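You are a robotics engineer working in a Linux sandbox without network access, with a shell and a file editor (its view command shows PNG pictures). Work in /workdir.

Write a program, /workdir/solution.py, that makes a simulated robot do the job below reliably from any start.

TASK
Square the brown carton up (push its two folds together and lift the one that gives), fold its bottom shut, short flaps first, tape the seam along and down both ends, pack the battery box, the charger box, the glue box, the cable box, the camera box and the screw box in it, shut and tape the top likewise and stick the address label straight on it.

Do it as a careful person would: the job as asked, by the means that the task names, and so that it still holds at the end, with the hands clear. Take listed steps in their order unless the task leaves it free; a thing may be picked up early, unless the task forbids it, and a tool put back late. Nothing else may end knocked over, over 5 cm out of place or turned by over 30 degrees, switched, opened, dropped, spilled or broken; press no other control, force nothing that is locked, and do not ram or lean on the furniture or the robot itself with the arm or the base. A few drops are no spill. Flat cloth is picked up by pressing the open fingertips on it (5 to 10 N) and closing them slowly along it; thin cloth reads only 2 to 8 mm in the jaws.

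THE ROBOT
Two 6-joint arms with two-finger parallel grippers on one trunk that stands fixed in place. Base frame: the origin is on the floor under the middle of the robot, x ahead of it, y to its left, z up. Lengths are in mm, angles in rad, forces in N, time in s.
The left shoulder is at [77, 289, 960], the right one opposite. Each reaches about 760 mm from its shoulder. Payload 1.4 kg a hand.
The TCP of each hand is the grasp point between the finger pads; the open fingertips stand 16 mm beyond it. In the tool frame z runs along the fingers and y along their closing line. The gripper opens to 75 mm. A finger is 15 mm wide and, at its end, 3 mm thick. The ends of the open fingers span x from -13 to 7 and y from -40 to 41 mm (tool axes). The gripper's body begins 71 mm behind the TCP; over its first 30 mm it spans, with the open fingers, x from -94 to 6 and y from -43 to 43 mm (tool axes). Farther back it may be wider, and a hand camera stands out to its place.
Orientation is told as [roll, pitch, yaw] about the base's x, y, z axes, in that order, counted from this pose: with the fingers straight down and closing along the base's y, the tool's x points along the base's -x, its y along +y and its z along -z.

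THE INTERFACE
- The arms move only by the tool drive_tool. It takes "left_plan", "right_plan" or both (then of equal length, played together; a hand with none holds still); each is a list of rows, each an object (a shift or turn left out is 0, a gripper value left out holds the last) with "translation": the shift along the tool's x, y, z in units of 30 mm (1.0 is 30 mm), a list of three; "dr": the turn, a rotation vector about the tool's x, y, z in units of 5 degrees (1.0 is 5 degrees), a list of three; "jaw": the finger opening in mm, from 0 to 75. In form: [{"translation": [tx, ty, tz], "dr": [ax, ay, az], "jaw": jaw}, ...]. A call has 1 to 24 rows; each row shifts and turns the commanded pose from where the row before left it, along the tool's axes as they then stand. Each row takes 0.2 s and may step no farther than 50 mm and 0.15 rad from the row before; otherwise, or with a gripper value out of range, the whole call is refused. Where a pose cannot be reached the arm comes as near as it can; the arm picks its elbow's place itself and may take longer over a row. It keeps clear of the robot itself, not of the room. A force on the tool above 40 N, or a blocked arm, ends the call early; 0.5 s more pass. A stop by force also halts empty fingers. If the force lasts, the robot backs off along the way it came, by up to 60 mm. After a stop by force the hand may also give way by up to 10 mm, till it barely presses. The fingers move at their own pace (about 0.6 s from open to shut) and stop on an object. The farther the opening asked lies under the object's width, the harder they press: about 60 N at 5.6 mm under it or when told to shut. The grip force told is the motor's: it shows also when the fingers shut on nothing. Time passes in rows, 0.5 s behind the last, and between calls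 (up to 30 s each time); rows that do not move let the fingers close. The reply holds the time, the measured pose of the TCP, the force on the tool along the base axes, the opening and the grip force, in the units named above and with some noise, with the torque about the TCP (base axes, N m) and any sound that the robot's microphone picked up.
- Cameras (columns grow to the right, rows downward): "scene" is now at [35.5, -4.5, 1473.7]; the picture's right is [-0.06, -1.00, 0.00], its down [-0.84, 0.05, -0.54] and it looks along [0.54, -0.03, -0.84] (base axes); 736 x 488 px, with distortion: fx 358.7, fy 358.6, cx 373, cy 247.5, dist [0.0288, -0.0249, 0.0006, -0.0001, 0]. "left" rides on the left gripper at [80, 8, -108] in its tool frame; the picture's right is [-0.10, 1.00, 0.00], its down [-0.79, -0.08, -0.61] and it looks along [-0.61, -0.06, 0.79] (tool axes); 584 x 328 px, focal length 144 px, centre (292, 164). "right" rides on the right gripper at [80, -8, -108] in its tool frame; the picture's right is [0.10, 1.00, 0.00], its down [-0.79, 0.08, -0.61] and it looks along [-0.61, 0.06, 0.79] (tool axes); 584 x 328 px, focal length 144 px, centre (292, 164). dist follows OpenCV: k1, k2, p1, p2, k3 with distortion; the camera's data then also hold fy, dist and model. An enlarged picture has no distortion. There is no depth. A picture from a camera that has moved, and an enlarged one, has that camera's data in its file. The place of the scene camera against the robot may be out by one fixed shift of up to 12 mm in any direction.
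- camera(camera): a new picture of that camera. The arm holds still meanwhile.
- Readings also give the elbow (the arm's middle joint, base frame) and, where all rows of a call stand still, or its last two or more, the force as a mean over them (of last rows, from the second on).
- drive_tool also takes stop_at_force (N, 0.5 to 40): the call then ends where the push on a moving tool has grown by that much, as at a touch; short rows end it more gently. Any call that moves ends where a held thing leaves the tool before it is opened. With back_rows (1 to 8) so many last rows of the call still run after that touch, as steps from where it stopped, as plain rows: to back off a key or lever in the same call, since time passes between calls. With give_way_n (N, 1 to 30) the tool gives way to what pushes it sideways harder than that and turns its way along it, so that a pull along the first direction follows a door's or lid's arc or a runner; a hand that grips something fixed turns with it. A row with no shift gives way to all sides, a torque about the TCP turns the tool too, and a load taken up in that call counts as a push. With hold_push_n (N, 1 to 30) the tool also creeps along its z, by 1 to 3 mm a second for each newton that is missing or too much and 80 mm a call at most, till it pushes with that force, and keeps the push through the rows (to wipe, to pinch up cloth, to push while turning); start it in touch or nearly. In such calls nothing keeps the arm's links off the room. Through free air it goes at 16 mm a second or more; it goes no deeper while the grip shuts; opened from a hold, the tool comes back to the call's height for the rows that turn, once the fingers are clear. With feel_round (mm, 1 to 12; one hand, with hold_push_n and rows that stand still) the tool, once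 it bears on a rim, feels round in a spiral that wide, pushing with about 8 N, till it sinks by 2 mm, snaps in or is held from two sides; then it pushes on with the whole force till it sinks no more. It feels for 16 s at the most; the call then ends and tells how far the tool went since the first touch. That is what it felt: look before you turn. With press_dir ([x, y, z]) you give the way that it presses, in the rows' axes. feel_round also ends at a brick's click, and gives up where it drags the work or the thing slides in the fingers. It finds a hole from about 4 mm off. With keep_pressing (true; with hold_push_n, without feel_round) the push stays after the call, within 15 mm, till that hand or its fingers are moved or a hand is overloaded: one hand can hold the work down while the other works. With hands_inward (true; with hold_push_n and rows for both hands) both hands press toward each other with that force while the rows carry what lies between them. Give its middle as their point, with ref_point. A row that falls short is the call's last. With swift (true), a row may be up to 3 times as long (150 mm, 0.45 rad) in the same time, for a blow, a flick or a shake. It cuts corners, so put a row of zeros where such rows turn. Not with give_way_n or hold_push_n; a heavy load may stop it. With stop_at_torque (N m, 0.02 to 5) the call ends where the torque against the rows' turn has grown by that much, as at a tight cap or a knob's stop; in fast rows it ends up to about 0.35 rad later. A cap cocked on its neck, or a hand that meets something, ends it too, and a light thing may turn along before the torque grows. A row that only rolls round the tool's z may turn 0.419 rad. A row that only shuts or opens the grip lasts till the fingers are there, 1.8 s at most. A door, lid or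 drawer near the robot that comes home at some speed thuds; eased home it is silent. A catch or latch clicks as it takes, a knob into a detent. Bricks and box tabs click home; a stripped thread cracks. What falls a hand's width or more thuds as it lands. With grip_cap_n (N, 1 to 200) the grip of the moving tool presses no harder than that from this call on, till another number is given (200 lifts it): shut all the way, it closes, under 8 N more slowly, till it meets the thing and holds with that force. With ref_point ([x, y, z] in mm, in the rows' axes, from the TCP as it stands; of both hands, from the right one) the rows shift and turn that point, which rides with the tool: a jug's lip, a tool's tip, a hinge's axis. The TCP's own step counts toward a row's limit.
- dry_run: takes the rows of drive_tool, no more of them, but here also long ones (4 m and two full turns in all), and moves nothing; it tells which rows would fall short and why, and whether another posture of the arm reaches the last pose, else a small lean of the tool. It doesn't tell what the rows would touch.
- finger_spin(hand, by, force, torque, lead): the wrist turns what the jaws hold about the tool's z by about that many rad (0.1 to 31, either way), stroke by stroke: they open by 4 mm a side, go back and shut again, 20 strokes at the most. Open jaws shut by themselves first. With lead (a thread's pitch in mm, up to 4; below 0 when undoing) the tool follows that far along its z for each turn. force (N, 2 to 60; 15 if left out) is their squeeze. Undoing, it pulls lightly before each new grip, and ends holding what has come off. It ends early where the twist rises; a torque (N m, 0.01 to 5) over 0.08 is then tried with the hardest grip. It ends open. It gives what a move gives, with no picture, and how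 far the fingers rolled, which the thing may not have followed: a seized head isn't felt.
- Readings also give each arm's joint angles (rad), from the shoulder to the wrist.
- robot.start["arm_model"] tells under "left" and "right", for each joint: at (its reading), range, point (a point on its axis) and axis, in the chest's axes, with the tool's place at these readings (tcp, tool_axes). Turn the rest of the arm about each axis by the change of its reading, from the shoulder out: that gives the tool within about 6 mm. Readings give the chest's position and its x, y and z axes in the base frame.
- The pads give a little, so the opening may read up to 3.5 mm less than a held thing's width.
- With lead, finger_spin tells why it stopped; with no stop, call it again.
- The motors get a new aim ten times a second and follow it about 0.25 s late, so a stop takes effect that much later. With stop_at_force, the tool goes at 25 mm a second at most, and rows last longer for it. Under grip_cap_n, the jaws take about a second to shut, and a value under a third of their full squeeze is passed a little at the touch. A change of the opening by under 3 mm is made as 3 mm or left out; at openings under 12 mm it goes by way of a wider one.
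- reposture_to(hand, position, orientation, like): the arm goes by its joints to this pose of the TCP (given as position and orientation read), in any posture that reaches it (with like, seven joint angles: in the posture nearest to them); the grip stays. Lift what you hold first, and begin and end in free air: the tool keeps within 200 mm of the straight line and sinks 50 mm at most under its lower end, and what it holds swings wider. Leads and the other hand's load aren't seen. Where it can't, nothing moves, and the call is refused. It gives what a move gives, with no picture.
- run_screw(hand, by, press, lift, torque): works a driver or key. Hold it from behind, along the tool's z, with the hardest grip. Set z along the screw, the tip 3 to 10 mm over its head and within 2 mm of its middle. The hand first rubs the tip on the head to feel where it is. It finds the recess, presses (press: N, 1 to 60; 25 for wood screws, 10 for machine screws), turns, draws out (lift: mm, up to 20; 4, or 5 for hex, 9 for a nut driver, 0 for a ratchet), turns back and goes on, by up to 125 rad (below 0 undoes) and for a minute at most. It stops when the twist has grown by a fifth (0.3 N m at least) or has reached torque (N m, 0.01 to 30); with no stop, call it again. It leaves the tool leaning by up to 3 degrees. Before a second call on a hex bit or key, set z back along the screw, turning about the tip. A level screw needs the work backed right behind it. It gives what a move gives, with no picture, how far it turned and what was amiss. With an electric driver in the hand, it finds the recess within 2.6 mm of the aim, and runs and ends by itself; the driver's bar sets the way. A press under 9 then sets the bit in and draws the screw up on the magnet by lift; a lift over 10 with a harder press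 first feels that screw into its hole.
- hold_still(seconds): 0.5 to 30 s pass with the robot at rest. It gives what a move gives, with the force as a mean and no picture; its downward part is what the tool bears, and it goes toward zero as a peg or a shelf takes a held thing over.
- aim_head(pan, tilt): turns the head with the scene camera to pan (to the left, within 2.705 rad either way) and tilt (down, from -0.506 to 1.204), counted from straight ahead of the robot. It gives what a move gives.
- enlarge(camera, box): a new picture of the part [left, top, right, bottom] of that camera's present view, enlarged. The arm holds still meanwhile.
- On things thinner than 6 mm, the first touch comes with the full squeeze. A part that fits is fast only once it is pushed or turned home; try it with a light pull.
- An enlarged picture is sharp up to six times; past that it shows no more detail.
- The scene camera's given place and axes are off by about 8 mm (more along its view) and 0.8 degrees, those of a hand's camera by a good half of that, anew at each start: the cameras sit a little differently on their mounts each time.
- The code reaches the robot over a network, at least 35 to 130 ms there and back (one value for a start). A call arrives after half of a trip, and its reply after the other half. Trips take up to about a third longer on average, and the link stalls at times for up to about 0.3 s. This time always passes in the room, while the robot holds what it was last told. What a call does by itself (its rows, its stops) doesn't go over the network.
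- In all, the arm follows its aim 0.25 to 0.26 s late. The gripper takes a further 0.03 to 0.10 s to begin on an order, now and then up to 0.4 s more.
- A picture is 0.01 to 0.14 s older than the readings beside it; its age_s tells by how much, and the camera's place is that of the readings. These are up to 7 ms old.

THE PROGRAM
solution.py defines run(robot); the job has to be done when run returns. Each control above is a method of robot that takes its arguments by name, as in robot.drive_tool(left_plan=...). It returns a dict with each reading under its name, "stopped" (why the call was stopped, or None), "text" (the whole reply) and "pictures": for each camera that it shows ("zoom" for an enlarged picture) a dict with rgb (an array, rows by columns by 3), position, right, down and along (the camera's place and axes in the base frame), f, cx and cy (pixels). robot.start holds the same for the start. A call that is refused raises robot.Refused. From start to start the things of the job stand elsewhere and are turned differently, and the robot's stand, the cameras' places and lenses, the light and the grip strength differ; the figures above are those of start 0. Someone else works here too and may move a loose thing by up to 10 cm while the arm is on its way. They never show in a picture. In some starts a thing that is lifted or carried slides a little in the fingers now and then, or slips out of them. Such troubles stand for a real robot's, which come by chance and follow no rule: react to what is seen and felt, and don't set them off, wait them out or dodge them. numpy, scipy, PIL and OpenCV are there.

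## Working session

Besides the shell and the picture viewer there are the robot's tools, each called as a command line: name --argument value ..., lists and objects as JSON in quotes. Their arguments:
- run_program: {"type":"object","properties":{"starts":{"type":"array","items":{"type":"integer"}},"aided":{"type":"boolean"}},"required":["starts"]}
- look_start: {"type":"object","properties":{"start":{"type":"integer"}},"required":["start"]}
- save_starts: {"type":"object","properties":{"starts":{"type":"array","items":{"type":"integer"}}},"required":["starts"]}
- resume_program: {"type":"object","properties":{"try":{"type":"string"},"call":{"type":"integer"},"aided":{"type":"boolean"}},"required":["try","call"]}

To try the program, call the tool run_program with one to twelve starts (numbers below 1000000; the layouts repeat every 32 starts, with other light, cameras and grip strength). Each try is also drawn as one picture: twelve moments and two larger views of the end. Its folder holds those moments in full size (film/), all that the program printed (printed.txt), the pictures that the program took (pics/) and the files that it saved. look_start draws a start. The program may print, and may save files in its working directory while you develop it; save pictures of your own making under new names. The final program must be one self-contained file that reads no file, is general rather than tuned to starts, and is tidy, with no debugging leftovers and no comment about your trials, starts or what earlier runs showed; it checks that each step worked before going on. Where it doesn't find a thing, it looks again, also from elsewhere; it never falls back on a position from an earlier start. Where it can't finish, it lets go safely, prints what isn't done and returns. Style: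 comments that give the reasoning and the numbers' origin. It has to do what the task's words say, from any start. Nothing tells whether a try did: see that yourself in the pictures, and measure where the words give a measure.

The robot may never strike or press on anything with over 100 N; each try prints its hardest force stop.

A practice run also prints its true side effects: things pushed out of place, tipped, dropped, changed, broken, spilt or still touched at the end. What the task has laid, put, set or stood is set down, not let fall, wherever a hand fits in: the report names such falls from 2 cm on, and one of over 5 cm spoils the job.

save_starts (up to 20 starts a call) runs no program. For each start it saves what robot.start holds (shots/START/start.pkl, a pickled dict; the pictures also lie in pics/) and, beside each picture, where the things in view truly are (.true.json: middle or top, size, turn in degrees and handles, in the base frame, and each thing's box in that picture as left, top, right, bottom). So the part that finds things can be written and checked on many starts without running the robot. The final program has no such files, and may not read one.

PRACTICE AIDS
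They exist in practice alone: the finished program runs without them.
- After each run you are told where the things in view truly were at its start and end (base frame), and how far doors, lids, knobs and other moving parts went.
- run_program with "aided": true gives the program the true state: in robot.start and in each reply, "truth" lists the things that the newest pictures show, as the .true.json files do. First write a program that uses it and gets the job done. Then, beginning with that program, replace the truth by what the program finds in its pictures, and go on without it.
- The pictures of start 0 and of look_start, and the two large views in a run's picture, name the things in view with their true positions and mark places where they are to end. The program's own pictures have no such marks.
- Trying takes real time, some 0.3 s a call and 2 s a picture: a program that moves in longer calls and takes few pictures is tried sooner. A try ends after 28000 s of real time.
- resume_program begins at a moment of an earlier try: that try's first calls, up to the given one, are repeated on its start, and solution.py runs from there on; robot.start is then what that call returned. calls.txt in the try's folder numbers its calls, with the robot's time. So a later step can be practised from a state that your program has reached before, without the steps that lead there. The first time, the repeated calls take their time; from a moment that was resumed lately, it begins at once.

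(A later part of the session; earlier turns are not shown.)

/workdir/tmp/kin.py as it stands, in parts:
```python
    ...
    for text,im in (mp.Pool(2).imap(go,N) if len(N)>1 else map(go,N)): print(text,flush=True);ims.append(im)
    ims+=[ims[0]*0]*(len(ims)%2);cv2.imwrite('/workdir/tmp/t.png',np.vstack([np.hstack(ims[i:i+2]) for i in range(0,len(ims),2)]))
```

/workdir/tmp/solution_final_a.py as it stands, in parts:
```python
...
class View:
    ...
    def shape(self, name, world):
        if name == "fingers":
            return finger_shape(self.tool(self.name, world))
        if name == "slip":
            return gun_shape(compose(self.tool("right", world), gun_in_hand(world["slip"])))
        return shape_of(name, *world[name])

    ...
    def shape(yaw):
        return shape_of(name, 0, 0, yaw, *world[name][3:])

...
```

run_program --starts '[1216,1217,1218,1219,1220,1221,1222,1223,1224,1225,1226,1227]'

```text
start 1216: the program ran to its end; ended at 1387 s after 786 calls; force stops 0; side effects: none; picture: runs/145_start1216/film.png
truly, at the start (base frame, mm): battery box middle [346.0, 21.0, 749.0], turned -77.0 degrees; brown carton inside top [457.0, -125.0, 828.0], turned -102.0 degrees; charger box middle [384.0, 131.0, 757.0], turned -24.0 degrees; glue box middle [626.0, 223.0, 753.0], turned -175.0 degrees; cable box middle [577.0, 56.0, 752.0], turned -111.0 degrees; camera box middle [453.0, 259.0, 751.0], turned 21.0 degrees; screw box middle [490.0, 65.0, 750.0], turned -156.0 degrees; address label middle [674.0, 62.0, 815.0], turned -78.0 degrees; brown carton left bottom flap middle [420.0, -82.0, 749.0], turned to 0.0 degrees (shut 90.0, open 0.0); brown carton front bottom flap middle [409.0, -115.0, 742.0],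 turned to 0.0 degrees (shut 90.0, open 0.0); brown carton back bottom flap middle [375.0, -282.0, 752.0], turned to 0.0 degrees (shut 90.0, open 0.0); brown carton left wall middle [508.0, -100.0, 749.0], turned to 2.0 degrees (shut 90.0, open 0.0); brown carton back wall middle [467.0, -301.0, 752.0], turned to 178.0 degrees (shut 90.0, open 0.0); brown carton left top flap middle [596.0, -118.0, 749.0], turned to 0.0 degrees (shut 90.0, open 0.0); brown carton back top flap middle [559.0, -320.0, 752.0], turned to 0.0 degrees (shut 90.0, open 0.0); label feeder middle [700.0, 68.0, 777.0], turned -78.0 degrees
truly, at the end (base frame, mm): brown carton middle [495.0, -71.0, 792.0], turned -44.0 degrees; address label middle [410.0, -170.0, 845.0], turned -133.0 degrees
truly, parts that move: brown carton left bottom flap turns from 90 (shut) to 0 (open) degrees: 0 at the start, -1.3 to 154.4 on the way, 89.7 at the end; brown carton front bottom flap turns from 90 (shut) to 0 (open) degrees: 0 at the start, -0.1 to 90.4 on the way, 90 at the end; brown carton back bottom flap turns from 90 (shut) to 0 (open) degrees: 0 at the start, 0 to 90.4 on the way, 90 at the end; brown carton left wall turns from 90 (shut) to 0 (open) degrees: 2 at the start, 2 to 92.9 on the way, 91.8 at the end; brown carton back wall turns from 90 (shut) to 0 (open) degrees: 178 at the start, 45 to 178 on the way, 88.2 at the end; brown carton left top flap turns from 90 (shut) to 0 (open) degrees: 0 at the start, 0 to 152 on the way, 90 at the end; brown carton back top flap turns from 90 (shut) to 0 (open) degrees: 0 at the start, -0.6 to 90.3 on the way, 90.1 at the end; brown carton front top flap turns from 90 (shut) to 0 (open) degrees: 0 at the start, -2 to 90.3 on the way, 90.2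 at the end
The parcel is packed, taped and labelled.

start 1217: the program ran to its end; ended at 1387 s after 786 calls; force stops 0; side effects: none; picture: runs/145_start1217/film.png
truly, at the start (base frame, mm): brown carton middle [491.0, -140.0, 742.0], turned -61.0 degrees; battery box middle [402.0, 78.0, 749.0], turned 52.0 degrees; brown carton inside top [452.0, -162.0, 828.0], turned -61.0 degrees; charger box middle [456.0, 178.0, 757.0], turned 19.0 degrees; glue box middle [615.0, 360.0, 753.0], turned -123.0 degrees; cable box middle [556.0, 81.0, 752.0], turned 32.0 degrees; camera box middle [611.0, 178.0, 751.0], turned -4.0 degrees; screw box middle [400.0, 266.0, 750.0], turned 7.0 degrees; address label middle [737.0, 103.0, 815.0], turned -84.0 degrees; brown carton left bottom flap middle [395.0, -153.0, 749.0], turned to 0.0 degrees (shut 90.0, open 0.0); brown carton front bottom flap middle [408.0, -185.0, 742.0], turned to 0.0 degrees (shut 90.0, open 0.0); brown carton left wall middle [474.0, -109.0, 749.0], turned to 2.0 degrees (shut 90.0, open 0.0); brown carton left top flap middle [552.0, -66.0, 749.0], turned to 0.0 degrees (shut 90.0, open 0.0); brown carton back bottom flap middle [490.0, -334.0, 752.0], turned to 0.0 degrees (shut 90.0, open 0.0); brown carton back wall middle [573.0, -289.0, 752.0], turned to 178.0 degrees (shut 90.0, open 0.0); brown carton back top flap middle [655.0, -244.0, 752.0], turned to 0.0 degrees (shut 90.0, open 0.0)
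truly, at the end (base frame, mm): brown carton middle [495.0, -40.0, 792.0], turned -45.0 degrees; address label middle [405.0, -132.0, 845.0], turned -134.0 degrees
truly, parts that move: brown carton left bottom flap turns from 90 (shut) to 0 (open) degrees: 0 at the start, 0 to 154.6 on the way, 89.7 at the end; brown carton front bottom flap turns from 90 (shut) to 0 (open) degrees: 0 at the start, -0.1 to 90.4 on the way, 90 at the end; brown carton left wall turns from 90 (shut) to 0 (open) degrees: 2 at the start, 2 to 93.6 on the way, 91.8 at the end; brown carton left top flap turns from 90 (shut) to 0 (open) degrees: 0 at the start, 0 to 154 on the way, 90.9 at the end; brown carton back bottom flap turns from 90 (shut) to 0 (open) degrees: 0 at the start, 0 to 90.4 on the way, 90 at the end; brown carton back wall turns from 90 (shut) to 0 (open) degrees: 178 at the start, 45 to 178 on the way, 88.2 at the end; brown carton back top flap turns from 90 (shut) to 0 (open) degrees: 0 at the start, 0 to 90.3 on the way, 90.2 at the end; brown carton front top flap turns from 90 (shut) to 0 (open) degrees: 0 at the start, -1.6 to 90.3 on the way, 90.2 at the end
make room: a move was cut short (row 1 (row 1: the arm can't take that pose from this posture; short by 0.0 mm and 0.052 rad))
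The parcel is packed, taped and labelled.

start 1218: the program ran to its end; ended at 1296 s after 744 calls; force stops 0; side effects: none; picture: runs/145_start1218/film.png
truly, at the start (base frame, mm): brown carton middle [475.0, -125.0, 742.0], turned -66.0 degrees; battery box middle [432.0, 260.0, 749.0], turned 111.0 degrees; brown carton inside top [435.0, -143.0, 828.0], turned -66.0 degrees; charger box middle [516.0, 243.0, 757.0], turned 87.0 degrees; glue box middle [568.0, 404.0, 753.0], turned 29.0 degrees; cable box middle [544.0, 83.0, 752.0], turned 165.0 degrees; camera box middle [444.0, 127.0, 751.0], turned -150.0 degrees; screw box middle [595.0, 165.0, 750.0], turned -164.0 degrees; address label middle [755.0, 221.0, 815.0], turned -92.0 degrees; brown carton left bottom flap middle [379.0, -130.0, 749.0], turned to 0.0 degrees (shut 90.0, open 0.0); brown carton front bottom flap middle [390.0, -163.0, 742.0], turned to 0.0 degrees (shut 90.0, open 0.0); brown carton left wall middle [461.0, -93.0, 749.0], turned to 2.0 degrees (shut 90.0, open 0.0); brown carton left top flap middle [544.0, -57.0, 749.0], turned to 0.0 degrees (shut 90.0, open 0.0); brown carton back bottom flap middle [458.0, -319.0, 752.0], turned to 0.0 degrees (shut 90.0, open 0.0); brown carton back wall middle [544.0, -281.0, 752.0], turned to 178.0 degrees (shut 90.0, open 0.0)
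truly, at the end (base frame, mm): brown carton middle [492.0, -34.0, 792.0], turned -45.0 degrees; address label middle [402.0, -128.0, 846.0], turned -135.0 degrees
truly, parts that move: brown carton left bottom flap turns from 90 (shut) to 0 (open) degrees: 0 at the start, -0.2 to 154.5 on the way, 89.7 at the end; brown carton front bottom flap turns from 90 (shut) to 0 (open) degrees: 0 at the start, -1.5 to 90.4 on the way, 90 at the end; brown carton left wall turns from 90 (shut) to 0 (open) degrees: 2 at the start, 2 to 93.6 on the way, 88.8 at the end; brown carton left top flap turns from 90 (shut) to 0 (open) degrees: 0 at the start, -1 to 162.8 on the way, 96.2 at the end; brown carton back bottom flap turns from 90 (shut) to 0 (open) degrees: 0 at the start, -1.5 to 90.4 on the way, 90 at the end; brown carton back wall turns from 90 (shut) to 0 (open) degrees: 178 at the start, 45 to 178 on the way, 91.2 at the end; brown carton front top flap turns from 90 (shut) to 0 (open) degrees: 0 at the start, -1.6 to 90.5 on the way, 90.4 at the end; brown carton back top flap turns from 90 (shut) to 0 (open) degrees: 0 at the start, 0 to 90.4 on the way, 90.2 at the end
The parcel is packed, taped and labelled.

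start 1219: the program ran to its end; ended at 1571 s after 906 calls; force stops 0; side effects: none; picture: runs/145_start1219/film.png
truly, at the start (base frame, mm): brown carton middle [395.0, -235.0, 742.0], turned -99.0 degrees; battery box middle [333.0, 6.0, 749.0], turned 125.0 degrees; brown carton inside top [351.0, -228.0, 828.0], turned -99.0 degrees; charger box middle [369.0, 258.0, 757.0], turned -5.0 degrees; glue box middle [356.0, 138.0, 753.0], turned 102.0 degrees; cable box middle [473.0, -13.0, 752.0], turned 27.0 degrees; camera box middle [446.0, 67.0, 751.0], turned 4.0 degrees; screw box middle [578.0, 196.0, 750.0], turned 90.0 degrees; address label middle [645.0, 44.0, 815.0], turned -113.0 degrees; brown carton left bottom flap middle [312.0, -186.0, 749.0], turned to 0.0 degrees (shut 90.0, open 0.0); brown carton front bottom flap middle [303.0, -220.0, 742.0], turned to 0.0 degrees (shut 90.0, open 0.0); brown carton left wall middle [401.0, -201.0, 749.0], turned to 2.0 degrees (shut 90.0, open 0.0); brown carton left top flap middle [490.0, -216.0, 749.0], turned to 0.0 degrees (shut 90.0, open 0.0); brown carton back bottom flap middle [275.0, -388.0, 752.0], turned to 0.0 degrees (shut 90.0, open 0.0); brown carton front top flap middle [488.0, -251.0, 742.0], turned to 0.0 degrees (shut 90.0, open 0.0); brown carton back wall middle [368.0, -403.0, 752.0], turned to 178.0 degrees (shut 90.0, open 0.0)
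truly, at the end (base frame, mm): brown carton middle [513.0, -50.0, 792.0], turned -45.0 degrees; address label middle [423.0, -141.0, 845.0], turned -135.0 degrees; red tape gun middle [463.0, -661.0, 769.0], turned 11.0 degrees
truly, parts that move: brown carton left bottom flap turns from 90 (shut) to 0 (open) degrees: 0 at the start, -0.4 to 152.4 on the way, 89.7 at the end; brown carton front bottom flap turns from 90 (shut) to 0 (open) degrees: 0 at the start, -2 to 90.3 on the way, 90 at the end; brown carton left wall turns from 90 (shut) to 0 (open) degrees: 2 at the start, 2 to 92.9 on the way, 91 at the end; brown carton left top flap turns from 90 (shut) to 0 (open) degrees: 0 at the start, -0.2 to 150.4 on the way, 90 at the end; brown carton back bottom flap turns from 90 (shut) to 0 (open) degrees: 0 at the start, -2.2 to 90.3 on the way, 90 at the end; brown carton front top flap turns from 90 (shut) to 0 (open) degrees: 0 at the start, -1.5 to 90.3 on the way, 90.2 at the end; brown carton back wall turns from 90 (shut) to 0 (open) degrees: 178 at the start, 45 to 178 on the way, 89 at the end; brown carton back top flap turns from 90 (shut) to 0 (open) degrees: 0 at the start, 0 to 90.3 on the way, 90.1 at the end
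square the carton up: the right fold did not give
pack the battery box: the carton is not where it was
The parcel is packed, taped and labelled.

start 1220: the program ran to its end; ended at 1543 s after 867 calls; force stops 0; side effects: none; picture: runs/145_start1220/film.png
truly, at the start (base frame, mm): battery box middle [385.0, -65.0, 749.0], turned 2.0 degrees; brown carton inside top [484.0, -221.0, 828.0], turned -90.0 degrees; charger box middle [469.0, -19.0, 757.0], turned 85.0 degrees; glue box middle [373.0, 155.0, 753.0], turned 14.0 degrees; cable box middle [545.0, -24.0, 752.0], turned 69.0 degrees; camera box middle [480.0, 163.0, 751.0], turned -36.0 degrees; screw box middle [622.0, 127.0, 750.0], turned 40.0 degrees; address label middle [665.0, 0.0, 815.0], turned -90.0 degrees; brown carton left bottom flap middle [439.0, -186.0, 749.0], turned to 0.0 degrees (shut 90.0, open 0.0); brown carton front bottom flap middle [435.0, -221.0, 742.0], turned to 0.0 degrees (shut 90.0, open 0.0); brown carton left wall middle [529.0, -186.0, 749.0], turned to 2.0 degrees (shut 90.0, open 0.0); brown carton back bottom flap middle [435.0, -391.0, 752.0], turned to 0.0 degrees (shut 90.0, open 0.0); brown carton back wall middle [528.0, -391.0, 752.0], turned to 178.0 degrees (shut 90.0, open 0.0); brown carton left top flap middle [619.0, -186.0, 749.0], turned to 0.0 degrees (shut 90.0, open 0.0); brown carton back top flap middle [622.0, -391.0, 752.0], turned to 0.0 degrees (shut 90.0, open 0.0); label feeder middle [691.0, 0.0, 777.0], turned -90.0 degrees
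truly, at the end (base frame, mm): brown carton middle [452.0, -56.0, 792.0], turned -44.0 degrees; address label middle [362.0, -153.0, 845.0], turned -133.0 degrees
truly, parts that move: brown carton left bottom flap turns from 90 (shut) to 0 (open) degrees: 0 at the start, -0.3 to 161.5 on the way, 89.7 at the end; brown carton front bottom flap turns from 90 (shut) to 0 (open) degrees: 0 at the start, -0.1 to 90.4 on the way, 90 at the end; brown carton left wall turns from 90 (shut) to 0 (open) degrees: 2 at the start, 2 to 92.9 on the way, 91.9 at the end; brown carton back bottom flap turns from 90 (shut) to 0 (open) degrees: 0 at the start, 0 to 90.5 on the way, 90 at the end; brown carton back wall turns from 90 (shut) to 0 (open) degrees: 178 at the start, 45 to 178 on the way, 88.1 at the end; brown carton left top flap turns from 90 (shut) to 0 (open) degrees: 0 at the start, -0.1 to 154.4 on the way, 91.3 at the end; brown carton back top flap turns from 90 (shut) to 0 (open) degrees: 0 at the start, 0 to 90.3 on the way, 90.1 at the end; brown carton front top flap turns from 90 (shut) to 0 (open) degrees: 0 at the start, -1.5 to 90.3 on the way, 90.2 at the end
pack the camera box: the fingers did not close on the camera
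The parcel is packed, taped and labelled.

start 1221: the program ran to its end; ended at 1421 s after 822 calls; force stops 0; side effects: none; picture: runs/145_start1221/film.png
truly, at the start (base frame, mm): brown carton middle [440.0, -255.0, 742.0], turned -90.0 degrees; battery box middle [345.0, -55.0, 749.0], turned 165.0 degrees; brown carton inside top [395.0, -255.0, 828.0], turned -90.0 degrees; charger box middle [329.0, 20.0, 757.0], turned -3.0 degrees; glue box middle [391.0, 116.0, 753.0], turned 82.0 degrees; cable box middle [518.0, -70.0, 752.0], turned -33.0 degrees; camera box middle [508.0, 45.0, 751.0], turned -125.0 degrees; screw box middle [291.0, 178.0, 750.0], turned -126.0 degrees; address label middle [615.0, 0.0, 815.0], turned -90.0 degrees; brown carton front bottom flap middle [346.0, -255.0, 742.0], turned to 0.0 degrees (shut 90.0, open 0.0); brown carton back bottom flap middle [346.0, -425.0, 752.0], turned to 0.0 degrees (shut 90.0, open 0.0); brown carton left bottom flap middle [350.0, -220.0, 749.0], turned to 0.0 degrees (shut 90.0, open 0.0); brown carton back wall middle [440.0, -425.0, 752.0], turned to 178.0 degrees (shut 90.0, open 0.0); brown carton left wall middle [440.0, -220.0, 749.0], turned to 2.0 degrees (shut 90.0, open 0.0); brown carton front top flap middle [534.0, -255.0, 742.0], turned to 0.0 degrees (shut 90.0, open 0.0); brown carton back top flap middle [534.0, -425.0, 752.0], turned to 0.0 degrees (shut 90.0, open 0.0)
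truly, at the end (base frame, mm): brown carton middle [448.0, -96.0, 792.0], turned -43.0 degrees; address label middle [362.0, -192.0, 845.0], turned -133.0 degrees; brown carton back wall middle [333.0, -226.0, 792.0], turned to 92.2 degrees (shut 90.0, open 0.0); red tape gun middle [439.0, -714.0, 769.0], turned -5.0 degrees; brown carton back top flap middle [363.0, -195.0, 843.0], turned to 90.1 degrees (shut 90.0, open 0.0)
truly, parts that move: brown carton front bottom flap turns from 90 (shut) to 0 (open) degrees: 0 at the start, -0.1 to 90.4 on the way, 90 at the end; brown carton back bottom flap turns from 90 (shut) to 0 (open) degrees: 0 at the start, 0 to 90.4 on the way, 90 at the end; brown carton left bottom flap turns from 90 (shut) to 0 (open) degrees: 0 at the start, -1 to 153.7 on the way, 89.7 at the end; brown carton back wall turns from 90 (shut) to 0 (open) degrees: 178 at the start, 45 to 178 on the way, 92.2 at the end; brown carton left wall turns from 90 (shut) to 0 (open) degrees: 2 at the start, 2 to 93 on the way, 87.8 at the end; brown carton front top flap turns from 90 (shut) to 0 (open) degrees: 0 at the start, -1.4 to 90.4 on the way, 90.2 at the end; brown carton back top flap turns from 90 (shut) to 0 (open) degrees: 0 at the start, -0.1 to 90.3 on the way, 90.1 at the end; brown carton left top flap turns from 90 (shut) to 0 (open) degrees: 0 at the start, -1.5 to 158.8 on the way, 93.7 at the end
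The parcel is packed, taped and labelled.

start 1222: the program ran to its end; ended at 1392 s after 795 calls; force stops 0; side effects: none; picture: runs/145_start1222/film.png
truly, at the start (base frame, mm): brown carton middle [440.0, -55.0, 742.0], turned -90.0 degrees; battery box middle [377.0, 176.0, 749.0], turned -175.0 degrees; brown carton inside top [395.0, -55.0, 828.0], turned -90.0 degrees; charger box middle [277.0, 219.0, 757.0], turned 88.0 degrees; glue box middle [316.0, 311.0, 753.0], turned 32.0 degrees; cable box middle [499.0, 123.0, 752.0], turned 109.0 degrees; camera box middle [470.0, 236.0, 751.0], turned 79.0 degrees; screw box middle [525.0, 360.0, 750.0], turned -80.0 degrees; address label middle [615.0, 200.0, 815.0], turned -90.0 degrees; brown carton front bottom flap middle [346.0, -55.0, 742.0], turned to 0.0 degrees (shut 90.0, open 0.0); brown carton left bottom flap middle [350.0, -20.0, 749.0], turned to 0.0 degrees (shut 90.0, open 0.0); brown carton back bottom flap middle [346.0, -225.0, 752.0], turned to 0.0 degrees (shut 90.0, open 0.0); brown carton left wall middle [440.0, -20.0, 749.0], turned to 2.0 degrees (shut 90.0, open 0.0); brown carton back wall middle [440.0, -225.0, 752.0], turned to 178.0 degrees (shut 90.0, open 0.0); brown carton left top flap middle [530.0, -20.0, 749.0], turned to 0.0 degrees (shut 90.0, open 0.0); brown carton front top flap middle [534.0, -55.0, 742.0], turned to 0.0 degrees (shut 90.0, open 0.0)
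truly, at the end (base frame, mm): brown carton middle [476.0, -24.0, 792.0], turned -45.0 degrees; address label middle [388.0, -119.0, 845.0], turned -135.0 degrees; red tape gun middle [469.0, -528.0, 769.0], turned -12.0 degrees
truly, parts that move: brown carton front bottom flap turns from 90 (shut) to 0 (open) degrees: 0 at the start, -2 to 90.4 on the way, 90 at the end; brown carton left bottom flap turns from 90 (shut) to 0 (open) degrees: 0 at the start, 0 to 157.9 on the way, 89.7 at the end; brown carton back bottom flap turns from 90 (shut) to 0 (open) degrees: 0 at the start, -2 to 90.4 on the way, 90 at the end; brown carton left wall turns from 90 (shut) to 0 (open) degrees: 2 at the start, 2 to 92.8 on the way, 91.6 at the end; brown carton back wall turns from 90 (shut) to 0 (open) degrees: 178 at the start, 45 to 178 on the way, 88.4 at the end; brown carton left top flap turns from 90 (shut) to 0 (open) degrees: 0 at the start, 0 to 152.3 on the way, 90.2 at the end; brown carton front top flap turns from 90 (shut) to 0 (open) degrees: 0 at the start, -1.5 to 90.3 on the way, 90.3 at the end; brown carton back top flap turns from 90 (shut) to 0 (open) degrees: 0 at the start, -1.2 to 90.3 on the way, 90.2 at the end
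square the carton up: the right fold did not give
The parcel is packed, taped and labelled.

start 1223: the program ran to its end; ended at 1429 s after 807 calls; force stops 0; side effects: none; picture: runs/145_start1223/film.png
truly, at the start (base frame, mm): battery box middle [548.0, 251.0, 749.0], turned 145.0 degrees; brown carton inside top [426.0, -72.0, 828.0], turned -88.0 degrees; charger box middle [555.0, 368.0, 757.0], turned 29.0 degrees; glue box middle [422.0, 217.0, 753.0], turned 10.0 degrees; cable box middle [505.0, 136.0, 752.0], turned 14.0 degrees; screw box middle [409.0, 397.0, 750.0], turned 131.0 degrees; address label middle [756.0, 189.0, 815.0], turned -84.0 degrees; brown carton left bottom flap middle [379.0, -39.0, 749.0], turned to 0.0 degrees (shut 90.0, open 0.0); brown carton front bottom flap middle [376.0, -74.0, 742.0], turned to 0.0 degrees (shut 90.0, open 0.0); brown carton back bottom flap middle [383.0, -244.0, 752.0], turned to 0.0 degrees (shut 90.0, open 0.0); brown carton left wall middle [469.0, -36.0, 749.0], turned to 2.0 degrees (shut 90.0, open 0.0); brown carton back wall middle [476.0, -240.0, 752.0], turned to 178.0 degrees (shut 90.0, open 0.0); brown carton left top flap middle [559.0, -32.0, 749.0], turned to 0.0 degrees (shut 90.0, open 0.0); brown carton back top flap middle [570.0, -237.0, 752.0], turned to 0.0 degrees (shut 90.0, open 0.0)
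truly, at the end (base frame, mm): brown carton middle [501.0, -27.0, 792.0], turned -42.0 degrees; address label middle [419.0, -126.0, 845.0], turned -131.0 degrees
truly, parts that move: brown carton left bottom flap turns from 90 (shut) to 0 (open) degrees: 0 at the start, 0 to 153.1 on the way, 89.7 at the end; brown carton front bottom flap turns from 90 (shut) to 0 (open) degrees: 0 at the start, -0.1 to 90.3 on the way, 90 at the end; brown carton back bottom flap turns from 90 (shut) to 0 (open) degrees: 0 at the start, 0 to 90.4 on the way, 90 at the end; brown carton left wall turns from 90 (shut) to 0 (open) degrees: 2 at the start, 2 to 93.1 on the way, 91.6 at the end; brown carton back wall turns from 90 (shut) to 0 (open) degrees: 178 at the start, 45 to 178 on the way, 88.4 at the end; brown carton left top flap turns from 90 (shut) to 0 (open) degrees: 0 at the start, -1.2 to 154.3 on the way, 91.3 at the end; brown carton back top flap turns from 90 (shut) to 0 (open) degrees: 0 at the start, 0 to 90.3 on the way, 90.2 at the end; brown carton front top flap turns from 90 (shut) to 0 (open) degrees: 0 at the start, -2 to 90.3 on the way, 90.2 at the end
make room: a move was cut short (stopped in row 11 (right hand): the held thing left the tool; the commanded pose is now the measured one)
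the gun has slipped out
The parcel is packed, taped and labelled.

start 1224: the program ran to its end; ended at 1455 s after 817 calls; force stops 0; side effects: none; picture: runs/145_start1224/film.png
truly, at the start (base frame, mm): brown carton middle [496.0, -172.0, 742.0], turned -99.0 degrees; battery box middle [368.0, 43.0, 749.0], turned -103.0 degrees; brown carton inside top [452.0, -165.0, 828.0], turned -99.0 degrees; charger box middle [535.0, 92.0, 757.0], turned 8.0 degrees; glue box middle [390.0, 164.0, 753.0], turned -22.0 degrees; cable box middle [414.0, 265.0, 752.0], turned 1.0 degrees; camera box middle [561.0, 265.0, 751.0], turned 72.0 degrees; screw box middle [521.0, 7.0, 750.0], turned 42.0 degrees; address label middle [653.0, 166.0, 815.0], turned -82.0 degrees; brown carton left bottom flap middle [412.0, -124.0, 749.0], turned to 0.0 degrees (shut 90.0, open 0.0); brown carton front bottom flap middle [403.0, -158.0, 742.0], turned to 0.0 degrees (shut 90.0, open 0.0); brown carton left wall middle [501.0, -138.0, 749.0], turned to 2.0 degrees (shut 90.0, open 0.0); brown carton back bottom flap middle [377.0, -326.0, 752.0], turned to 0.0 degrees (shut 90.0, open 0.0); brown carton back wall middle [469.0, -340.0, 752.0], turned to 178.0 degrees (shut 90.0, open 0.0); brown carton left top flap middle [590.0, -152.0, 749.0], turned to 0.0 degrees (shut 90.0, open 0.0); brown carton front top flap middle [588.0, -187.0, 742.0], turned to 0.0 degrees (shut 90.0, open 0.0)
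truly, at the end (base frame, mm): brown carton middle [505.0, -31.0, 792.0], turned -44.0 degrees; address label middle [417.0, -123.0, 845.0], turned -133.0 degrees
truly, parts that move: brown carton left bottom flap turns from 90 (shut) to 0 (open) degrees: 0 at the start, 0 to 155.4 on the way, 89.7 at the end; brown carton front bottom flap turns from 90 (shut) to 0 (open) degrees: 0 at the start, -0.1 to 90.4 on the way, 90 at the end; brown carton left wall turns from 90 (shut) to 0 (open) degrees: 2 at the start, 2 to 93.3 on the way, 88.7 at the end; brown carton back bottom flap turns from 90 (shut) to 0 (open) degrees: 0 at the start, 0 to 90.4 on the way, 90 at the end; brown carton back wall turns from 90 (shut) to 0 (open) degrees: 178 at the start, 45 to 178 on the way, 91.3 at the end; brown carton left top flap turns from 90 (shut) to 0 (open) degrees: 0 at the start, -1.2 to 160.5 on the way, 97.8 at the end; brown carton front top flap turns from 90 (shut) to 0 (open) degrees: 0 at the start, -1.5 to 90.3 on the way, 90.2 at the end; brown carton back top flap turns from 90 (shut) to 0 (open) degrees: 0 at the start, -4.2 to 90.3 on the way, 90.1 at the end
fold the top flaps: a fingertip has slipped off its flap
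The parcel is packed, taped and labelled.

start 1225: the program ran to its end; ended at 1399 s after 813 calls; force stops 0; side effects: none; picture: runs/145_start1225/film.png
truly, at the start (base frame, mm): battery box middle [288.0, 334.0, 749.0], turned -87.0 degrees; brown carton inside top [345.0, -105.0, 828.0], turned -90.0 degrees; charger box middle [507.0, 279.0, 757.0], turned 3.0 degrees; glue box middle [406.0, 192.0, 753.0], turned 133.0 degrees; cable box middle [430.0, 85.0, 752.0], turned -6.0 degrees; camera box middle [228.0, 168.0, 751.0], turned -123.0 degrees; screw box middle [307.0, 113.0, 750.0], turned 71.0 degrees; address label middle [565.0, 150.0, 815.0], turned -90.0 degrees; brown carton left bottom flap middle [300.0, -70.0, 749.0], turned to 0.0 degrees (shut 90.0, open 0.0); brown carton front bottom flap middle [296.0, -105.0, 742.0], turned to 0.0 degrees (shut 90.0, open 0.0); brown carton left wall middle [390.0, -70.0, 749.0], turned to 2.0 degrees (shut 90.0, open 0.0); brown carton back bottom flap middle [296.0, -275.0, 752.0], turned to 0.0 degrees (shut 90.0, open 0.0); brown carton left top flap middle [480.0, -70.0, 749.0], turned to 0.0 degrees (shut 90.0, open 0.0); brown carton front top flap middle [484.0, -105.0, 742.0], turned to 0.0 degrees (shut 90.0, open 0.0); brown carton back wall middle [390.0, -275.0, 752.0], turned to 178.0 degrees (shut 90.0, open 0.0); label feeder middle [591.0, 150.0, 777.0], turned -90.0 degrees
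truly, at the end (base frame, mm): brown carton middle [502.0, -55.0, 792.0], turned -44.0 degrees; address label middle [411.0, -149.0, 845.0], turned -134.0 degrees; red tape gun middle [398.0, -569.0, 769.0], turned -3.0 degrees
truly, parts that move: brown carton left bottom flap turns from 90 (shut) to 0 (open) degrees: 0 at the start, 0 to 160.9 on the way, 89.7 at the end; brown carton front bottom flap turns from 90 (shut) to 0 (open) degrees: 0 at the start, -0.1 to 90.4 on the way, 90 at the end; brown carton left wall turns from 90 (shut) to 0 (open) degrees: 2 at the start, 2 to 92.9 on the way, 91.5 at the end; brown carton back bottom flap turns from 90 (shut) to 0 (open) degrees: 0 at the start, 0 to 90.5 on the way, 90 at the end; brown carton left top flap turns from 90 (shut) to 0 (open) degrees: 0 at the start, 0 to 151.8 on the way, 89.9 at the end; brown carton front top flap turns from 90 (shut) to 0 (open) degrees: 0 at the start, -0.7 to 90.3 on the way, 90.2 at the end; brown carton back wall turns from 90 (shut) to 0 (open) degrees: 178 at the start, 45 to 178 on the way, 88.5 at the end; brown carton back top flap turns from 90 (shut) to 0 (open) degrees: 0 at the start, -0.1 to 90.3 on the way, 90.1 at the end
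tape the bottom: a move was cut short (stopped in row 8 (right hand): the held thing left the tool; the commanded pose is now the measured one)
the gun has slipped out
The parcel is packed, taped and labelled.

start 1226: the program ran to its end; ended at 1400 s after 792 calls; force stops 0; side effects: none; picture: runs/145_start1226/film.png
truly, at the start (base frame, mm): battery box middle [378.0, -70.0, 749.0], turned -148.0 degrees; brown carton inside top [395.0, -255.0, 828.0], turned -90.0 degrees; charger box middle [348.0, 162.0, 757.0], turned -155.0 degrees; glue box middle [271.0, 159.0, 753.0], turned 82.0 degrees; cable box middle [513.0, -99.0, 752.0], turned -9.0 degrees; camera box middle [311.0, 29.0, 751.0], turned 40.0 degrees; screw box middle [433.0, 139.0, 750.0], turned -81.0 degrees; address label middle [615.0, 0.0, 815.0], turned -90.0 degrees; brown carton left bottom flap middle [350.0, -220.0, 749.0], turned to 0.0 degrees (shut 90.0, open 0.0); brown carton front bottom flap middle [346.0, -255.0, 742.0], turned to 0.0 degrees (shut 90.0, open 0.0); brown carton left wall middle [440.0, -220.0, 749.0], turned to 2.0 degrees (shut 90.0, open 0.0); brown carton back bottom flap middle [346.0, -425.0, 752.0], turned to 0.0 degrees (shut 90.0, open 0.0); brown carton left top flap middle [530.0, -220.0, 749.0], turned to 0.0 degrees (shut 90.0, open 0.0); brown carton back wall middle [440.0, -425.0, 752.0], turned to 178.0 degrees (shut 90.0, open 0.0); brown carton front top flap middle [534.0, -255.0, 742.0], turned to 0.0 degrees (shut 90.0, open 0.0); brown carton back top flap middle [534.0, -425.0, 752.0], turned to 0.0 degrees (shut 90.0, open 0.0)
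truly, at the end (base frame, mm): brown carton middle [427.0, -79.0, 792.0], turned -43.0 degrees; address label middle [337.0, -178.0, 845.0], turned -133.0 degrees; brown carton back wall middle [304.0, -201.0, 792.0], turned to 88.3 degrees (shut 90.0, open 0.0); red tape gun middle [442.0, -716.0, 769.0], turned -4.0 degrees; brown carton back top flap middle [334.0, -170.0, 843.0], turned to 90.1 degrees (shut 90.0, open 0.0)
truly, parts that move: brown carton left bottom flap turns from 90 (shut) to 0 (open) degrees: 0 at the start, -0.4 to 155 on the way, 89.7 at the end; brown carton front bottom flap turns from 90 (shut) to 0 (open) degrees: 0 at the start, -0.1 to 90.4 on the way, 90 at the end; brown carton left wall turns from 90 (shut) to 0 (open) degrees: 2 at the start, 2 to 92.9 on the way, 91.7 at the end; brown carton back bottom flap turns from 90 (shut) to 0 (open) degrees: 0 at the start, 0 to 90.4 on the way, 90 at the end; brown carton left top flap turns from 90 (shut) to 0 (open) degrees: 0 at the start, 0 to 147.9 on the way, 89.9 at the end; brown carton back wall turns from 90 (shut) to 0 (open) degrees: 178 at the start, 45 to 178 on the way, 88.3 at the end; brown carton front top flap turns from 90 (shut) to 0 (open) degrees: 0 at the start, -0.4 to 90.3 on the way, 90.2 at the end; brown carton back top flap turns from 90 (shut) to 0 (open) degrees: 0 at the start, -0.3 to 90.3 on the way, 90.1 at the end
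The parcel is packed, taped and labelled.

start 1227: the program ran to its end; ended at 1341 s after 756 calls; force stops 0; side effects: none; picture: runs/145_start1227/film.png
truly, at the start (base frame, mm): brown carton middle [428.0, -151.0, 742.0], turned -78.0 degrees; battery box middle [392.0, 48.0, 749.0], turned -101.0 degrees; brown carton inside top [384.0, -160.0, 828.0], turned -78.0 degrees; charger box middle [283.0, 316.0, 757.0], turned -88.0 degrees; glue box middle [531.0, 324.0, 753.0], turned -20.0 degrees; cable box middle [372.0, 372.0, 752.0], turned 79.0 degrees; camera box middle [521.0, 45.0, 751.0], turned -59.0 degrees; screw box middle [453.0, 137.0, 750.0], turned 5.0 degrees; address label middle [646.0, 154.0, 815.0], turned -108.0 degrees; brown carton left bottom flap middle [332.0, -135.0, 749.0], turned to 0.0 degrees (shut 90.0, open 0.0); brown carton left wall middle [420.0, -116.0, 749.0], turned to 2.0 degrees (shut 90.0, open 0.0); brown carton front bottom flap middle [336.0, -170.0, 742.0], turned to 0.0 degrees (shut 90.0, open 0.0); brown carton left top flap middle [508.0, -98.0, 749.0], turned to 0.0 degrees (shut 90.0, open 0.0); brown carton front top flap middle [519.0, -131.0, 742.0], turned to 0.0 degrees (shut 90.0, open 0.0); brown carton back bottom flap middle [371.0, -336.0, 752.0], turned to 0.0 degrees (shut 90.0, open 0.0); brown carton back wall middle [463.0, -317.0, 752.0], turned to 178.0 degrees (shut 90.0, open 0.0)
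truly, at the end (base frame, mm): brown carton middle [490.0, -31.0, 792.0], turned -47.0 degrees; address label middle [395.0, -124.0, 845.0], turned -138.0 degrees; red tape gun middle [437.0, -596.0, 769.0], turned 3.0 degrees
truly, parts that move: brown carton left bottom flap turns from 90 (shut) to 0 (open) degrees: 0 at the start, 0 to 154.9 on the way, 89.7 at the end; brown carton left wall turns from 90 (shut) to 0 (open) degrees: 2 at the start, 2 to 93.7 on the way, 90.4 at the end; brown carton front bottom flap turns from 90 (shut) to 0 (open) degrees: 0 at the start, -0.2 to 90.5 on the way, 90 at the end; brown carton left top flap turns from 90 (shut) to 0 (open) degrees: 0 at the start, 0 to 153.1 on the way, 90.4 at the end; brown carton front top flap turns from 90 (shut) to 0 (open) degrees: 0 at the start, -1.5 to 90.3 on the way, 90.2 at the end; brown carton back bottom flap turns from 90 (shut) to 0 (open) degrees: 0 at the start, -0.1 to 90.4 on the way, 90 at the end; brown carton back wall turns from 90 (shut) to 0 (open) degrees: 178 at the start, 45 to 178 on the way, 89.6 at the end; brown carton back top flap turns from 90 (shut) to 0 (open) degrees: 0 at the start, 0 to 90.3 on the way, 90.1 at the end
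pack the cable box: a move was cut short (stopped in row 23 (left hand): the held thing left the tool; the commanded pose is now the measured one)
the cable has slipped out
The parcel is packed, taped and labelled.
```

```bash
cd /workdir && ls runs/145_start1216 runs/145_start1216/film && ls runs/145_start1216/pics | tail -8 && cat tmp/ends.py
```

```text
runs/145_start1216:
calls.txt
film
film.png
pics
printed.txt
solution.py

runs/145_start1216/film:
00_0s.png
01_46s.png
02_88s.png
03_140s.png
04_224s.png
05_351s.png
06_490s.png
07_593s.png
08_738s.png
09_909s.png
10_1128s.png
11_1387s.png
831_zoom.json
831_zoom.png
832_zoom.json
832_zoom.png
834_right.json
834_right.png
846_right.json
846_right.png
"""ends.py RUN: the last scene views of each try (label check), cropped round the carton"""
exec(open('/workdir/tmp/rf.py').read().split("if __name__")[0])
ims=[]
for d in sorted(glob.glob(f'/workdir/runs/{sys.argv[1]}_*')):
    R=pickle.load(open(d+'/rec.pkl','rb'));f=[f for f in R['fits'] if f[3]==['label']][-1]
    v=view_of(d,R,f[2][0]);im=v.rgb[:,:,::-1].astype(np.uint8).copy();cv2.putText(im,d[-4:],(5,40),0,1.3,(0,255,255),3);ims.append(im)
tile(ims,4,380)
```

View /workdir/runs/145_start1224/film.png

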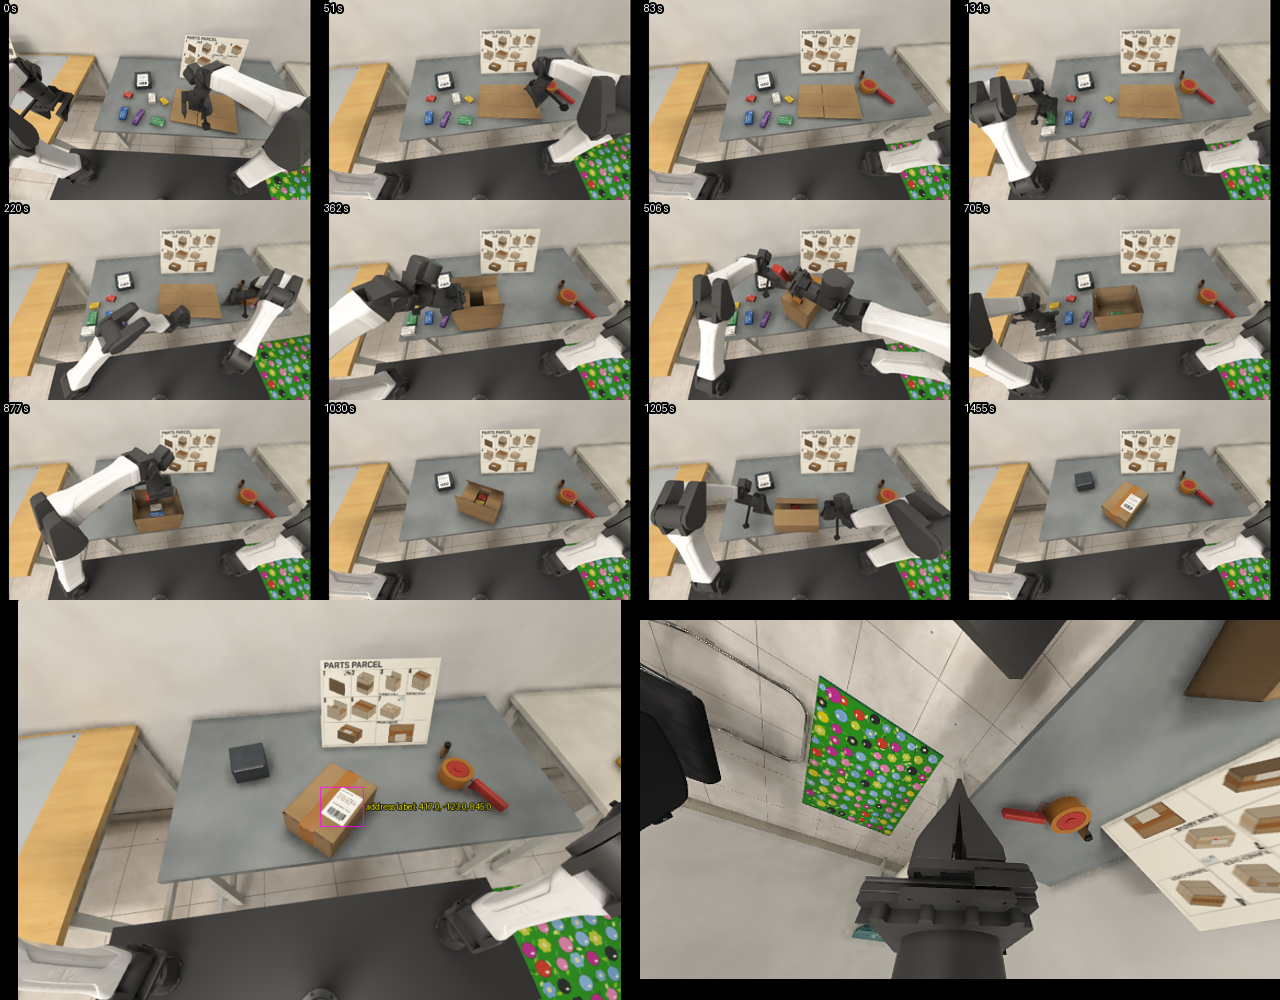

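```bash
cd /workdir && cat > tmp/ends2.py <<'E'
"""ends2.py RUN: last film frame and the last zooms of each try (no records needed)"""
import sys,glob,cv2,numpy as np,json
ims=[]
for d in sorted(glob.glob(f'/workdir/runs/{sys.argv[1]}_*')):
    z=sorted(glob.glob(d+'/pics/*_zoom.png'),key=lambda p:int(p.split('/')[-1].split('_')[0]))
    best=None
    for p in z[::-1][:8]:
        im=cv2.imread(p);h=cv2.cvtColor(im,cv2.COLOR_BGR2HSV)
        brown=((h[...,0]>5)&(h[...,0]<25)&(h[...,1]>70)).mean()
        white=((h[...,1]<40)&(h[...,2]>190)).mean()
        H,W=h.shape[:2];c=h[H//4:3*H//4,W//4:3*W//4]
        cb=((c[...,0]>5)&(c[...,0]<25)&(c[...,1]>70)).mean()
        if cb>.3: best=im;break
    if best is None: best=cv2.imread(sorted(glob.glob(d+'/film/*'))[-1])
    im=cv2.resize(best,(380,int(380*best.shape[0]/best.shape[1])));t=np.zeros((254,380,3),np.uint8);t[:min(254,len(im))]=im[:254]
    cv2.putText(t,d[-4:],(5,22),0,.7,(0,255,255),2);ims.append(t)
while len(ims)%4: ims.append(ims[0]*0)
cv2.imwrite('/workdir/tmp/t.png',np.vstack([np.hstack(ims[i:i+4]) for i in range(0,len(ims),4)]))
E
python3 tmp/ends2.py 145
```

```text
(no output)
```

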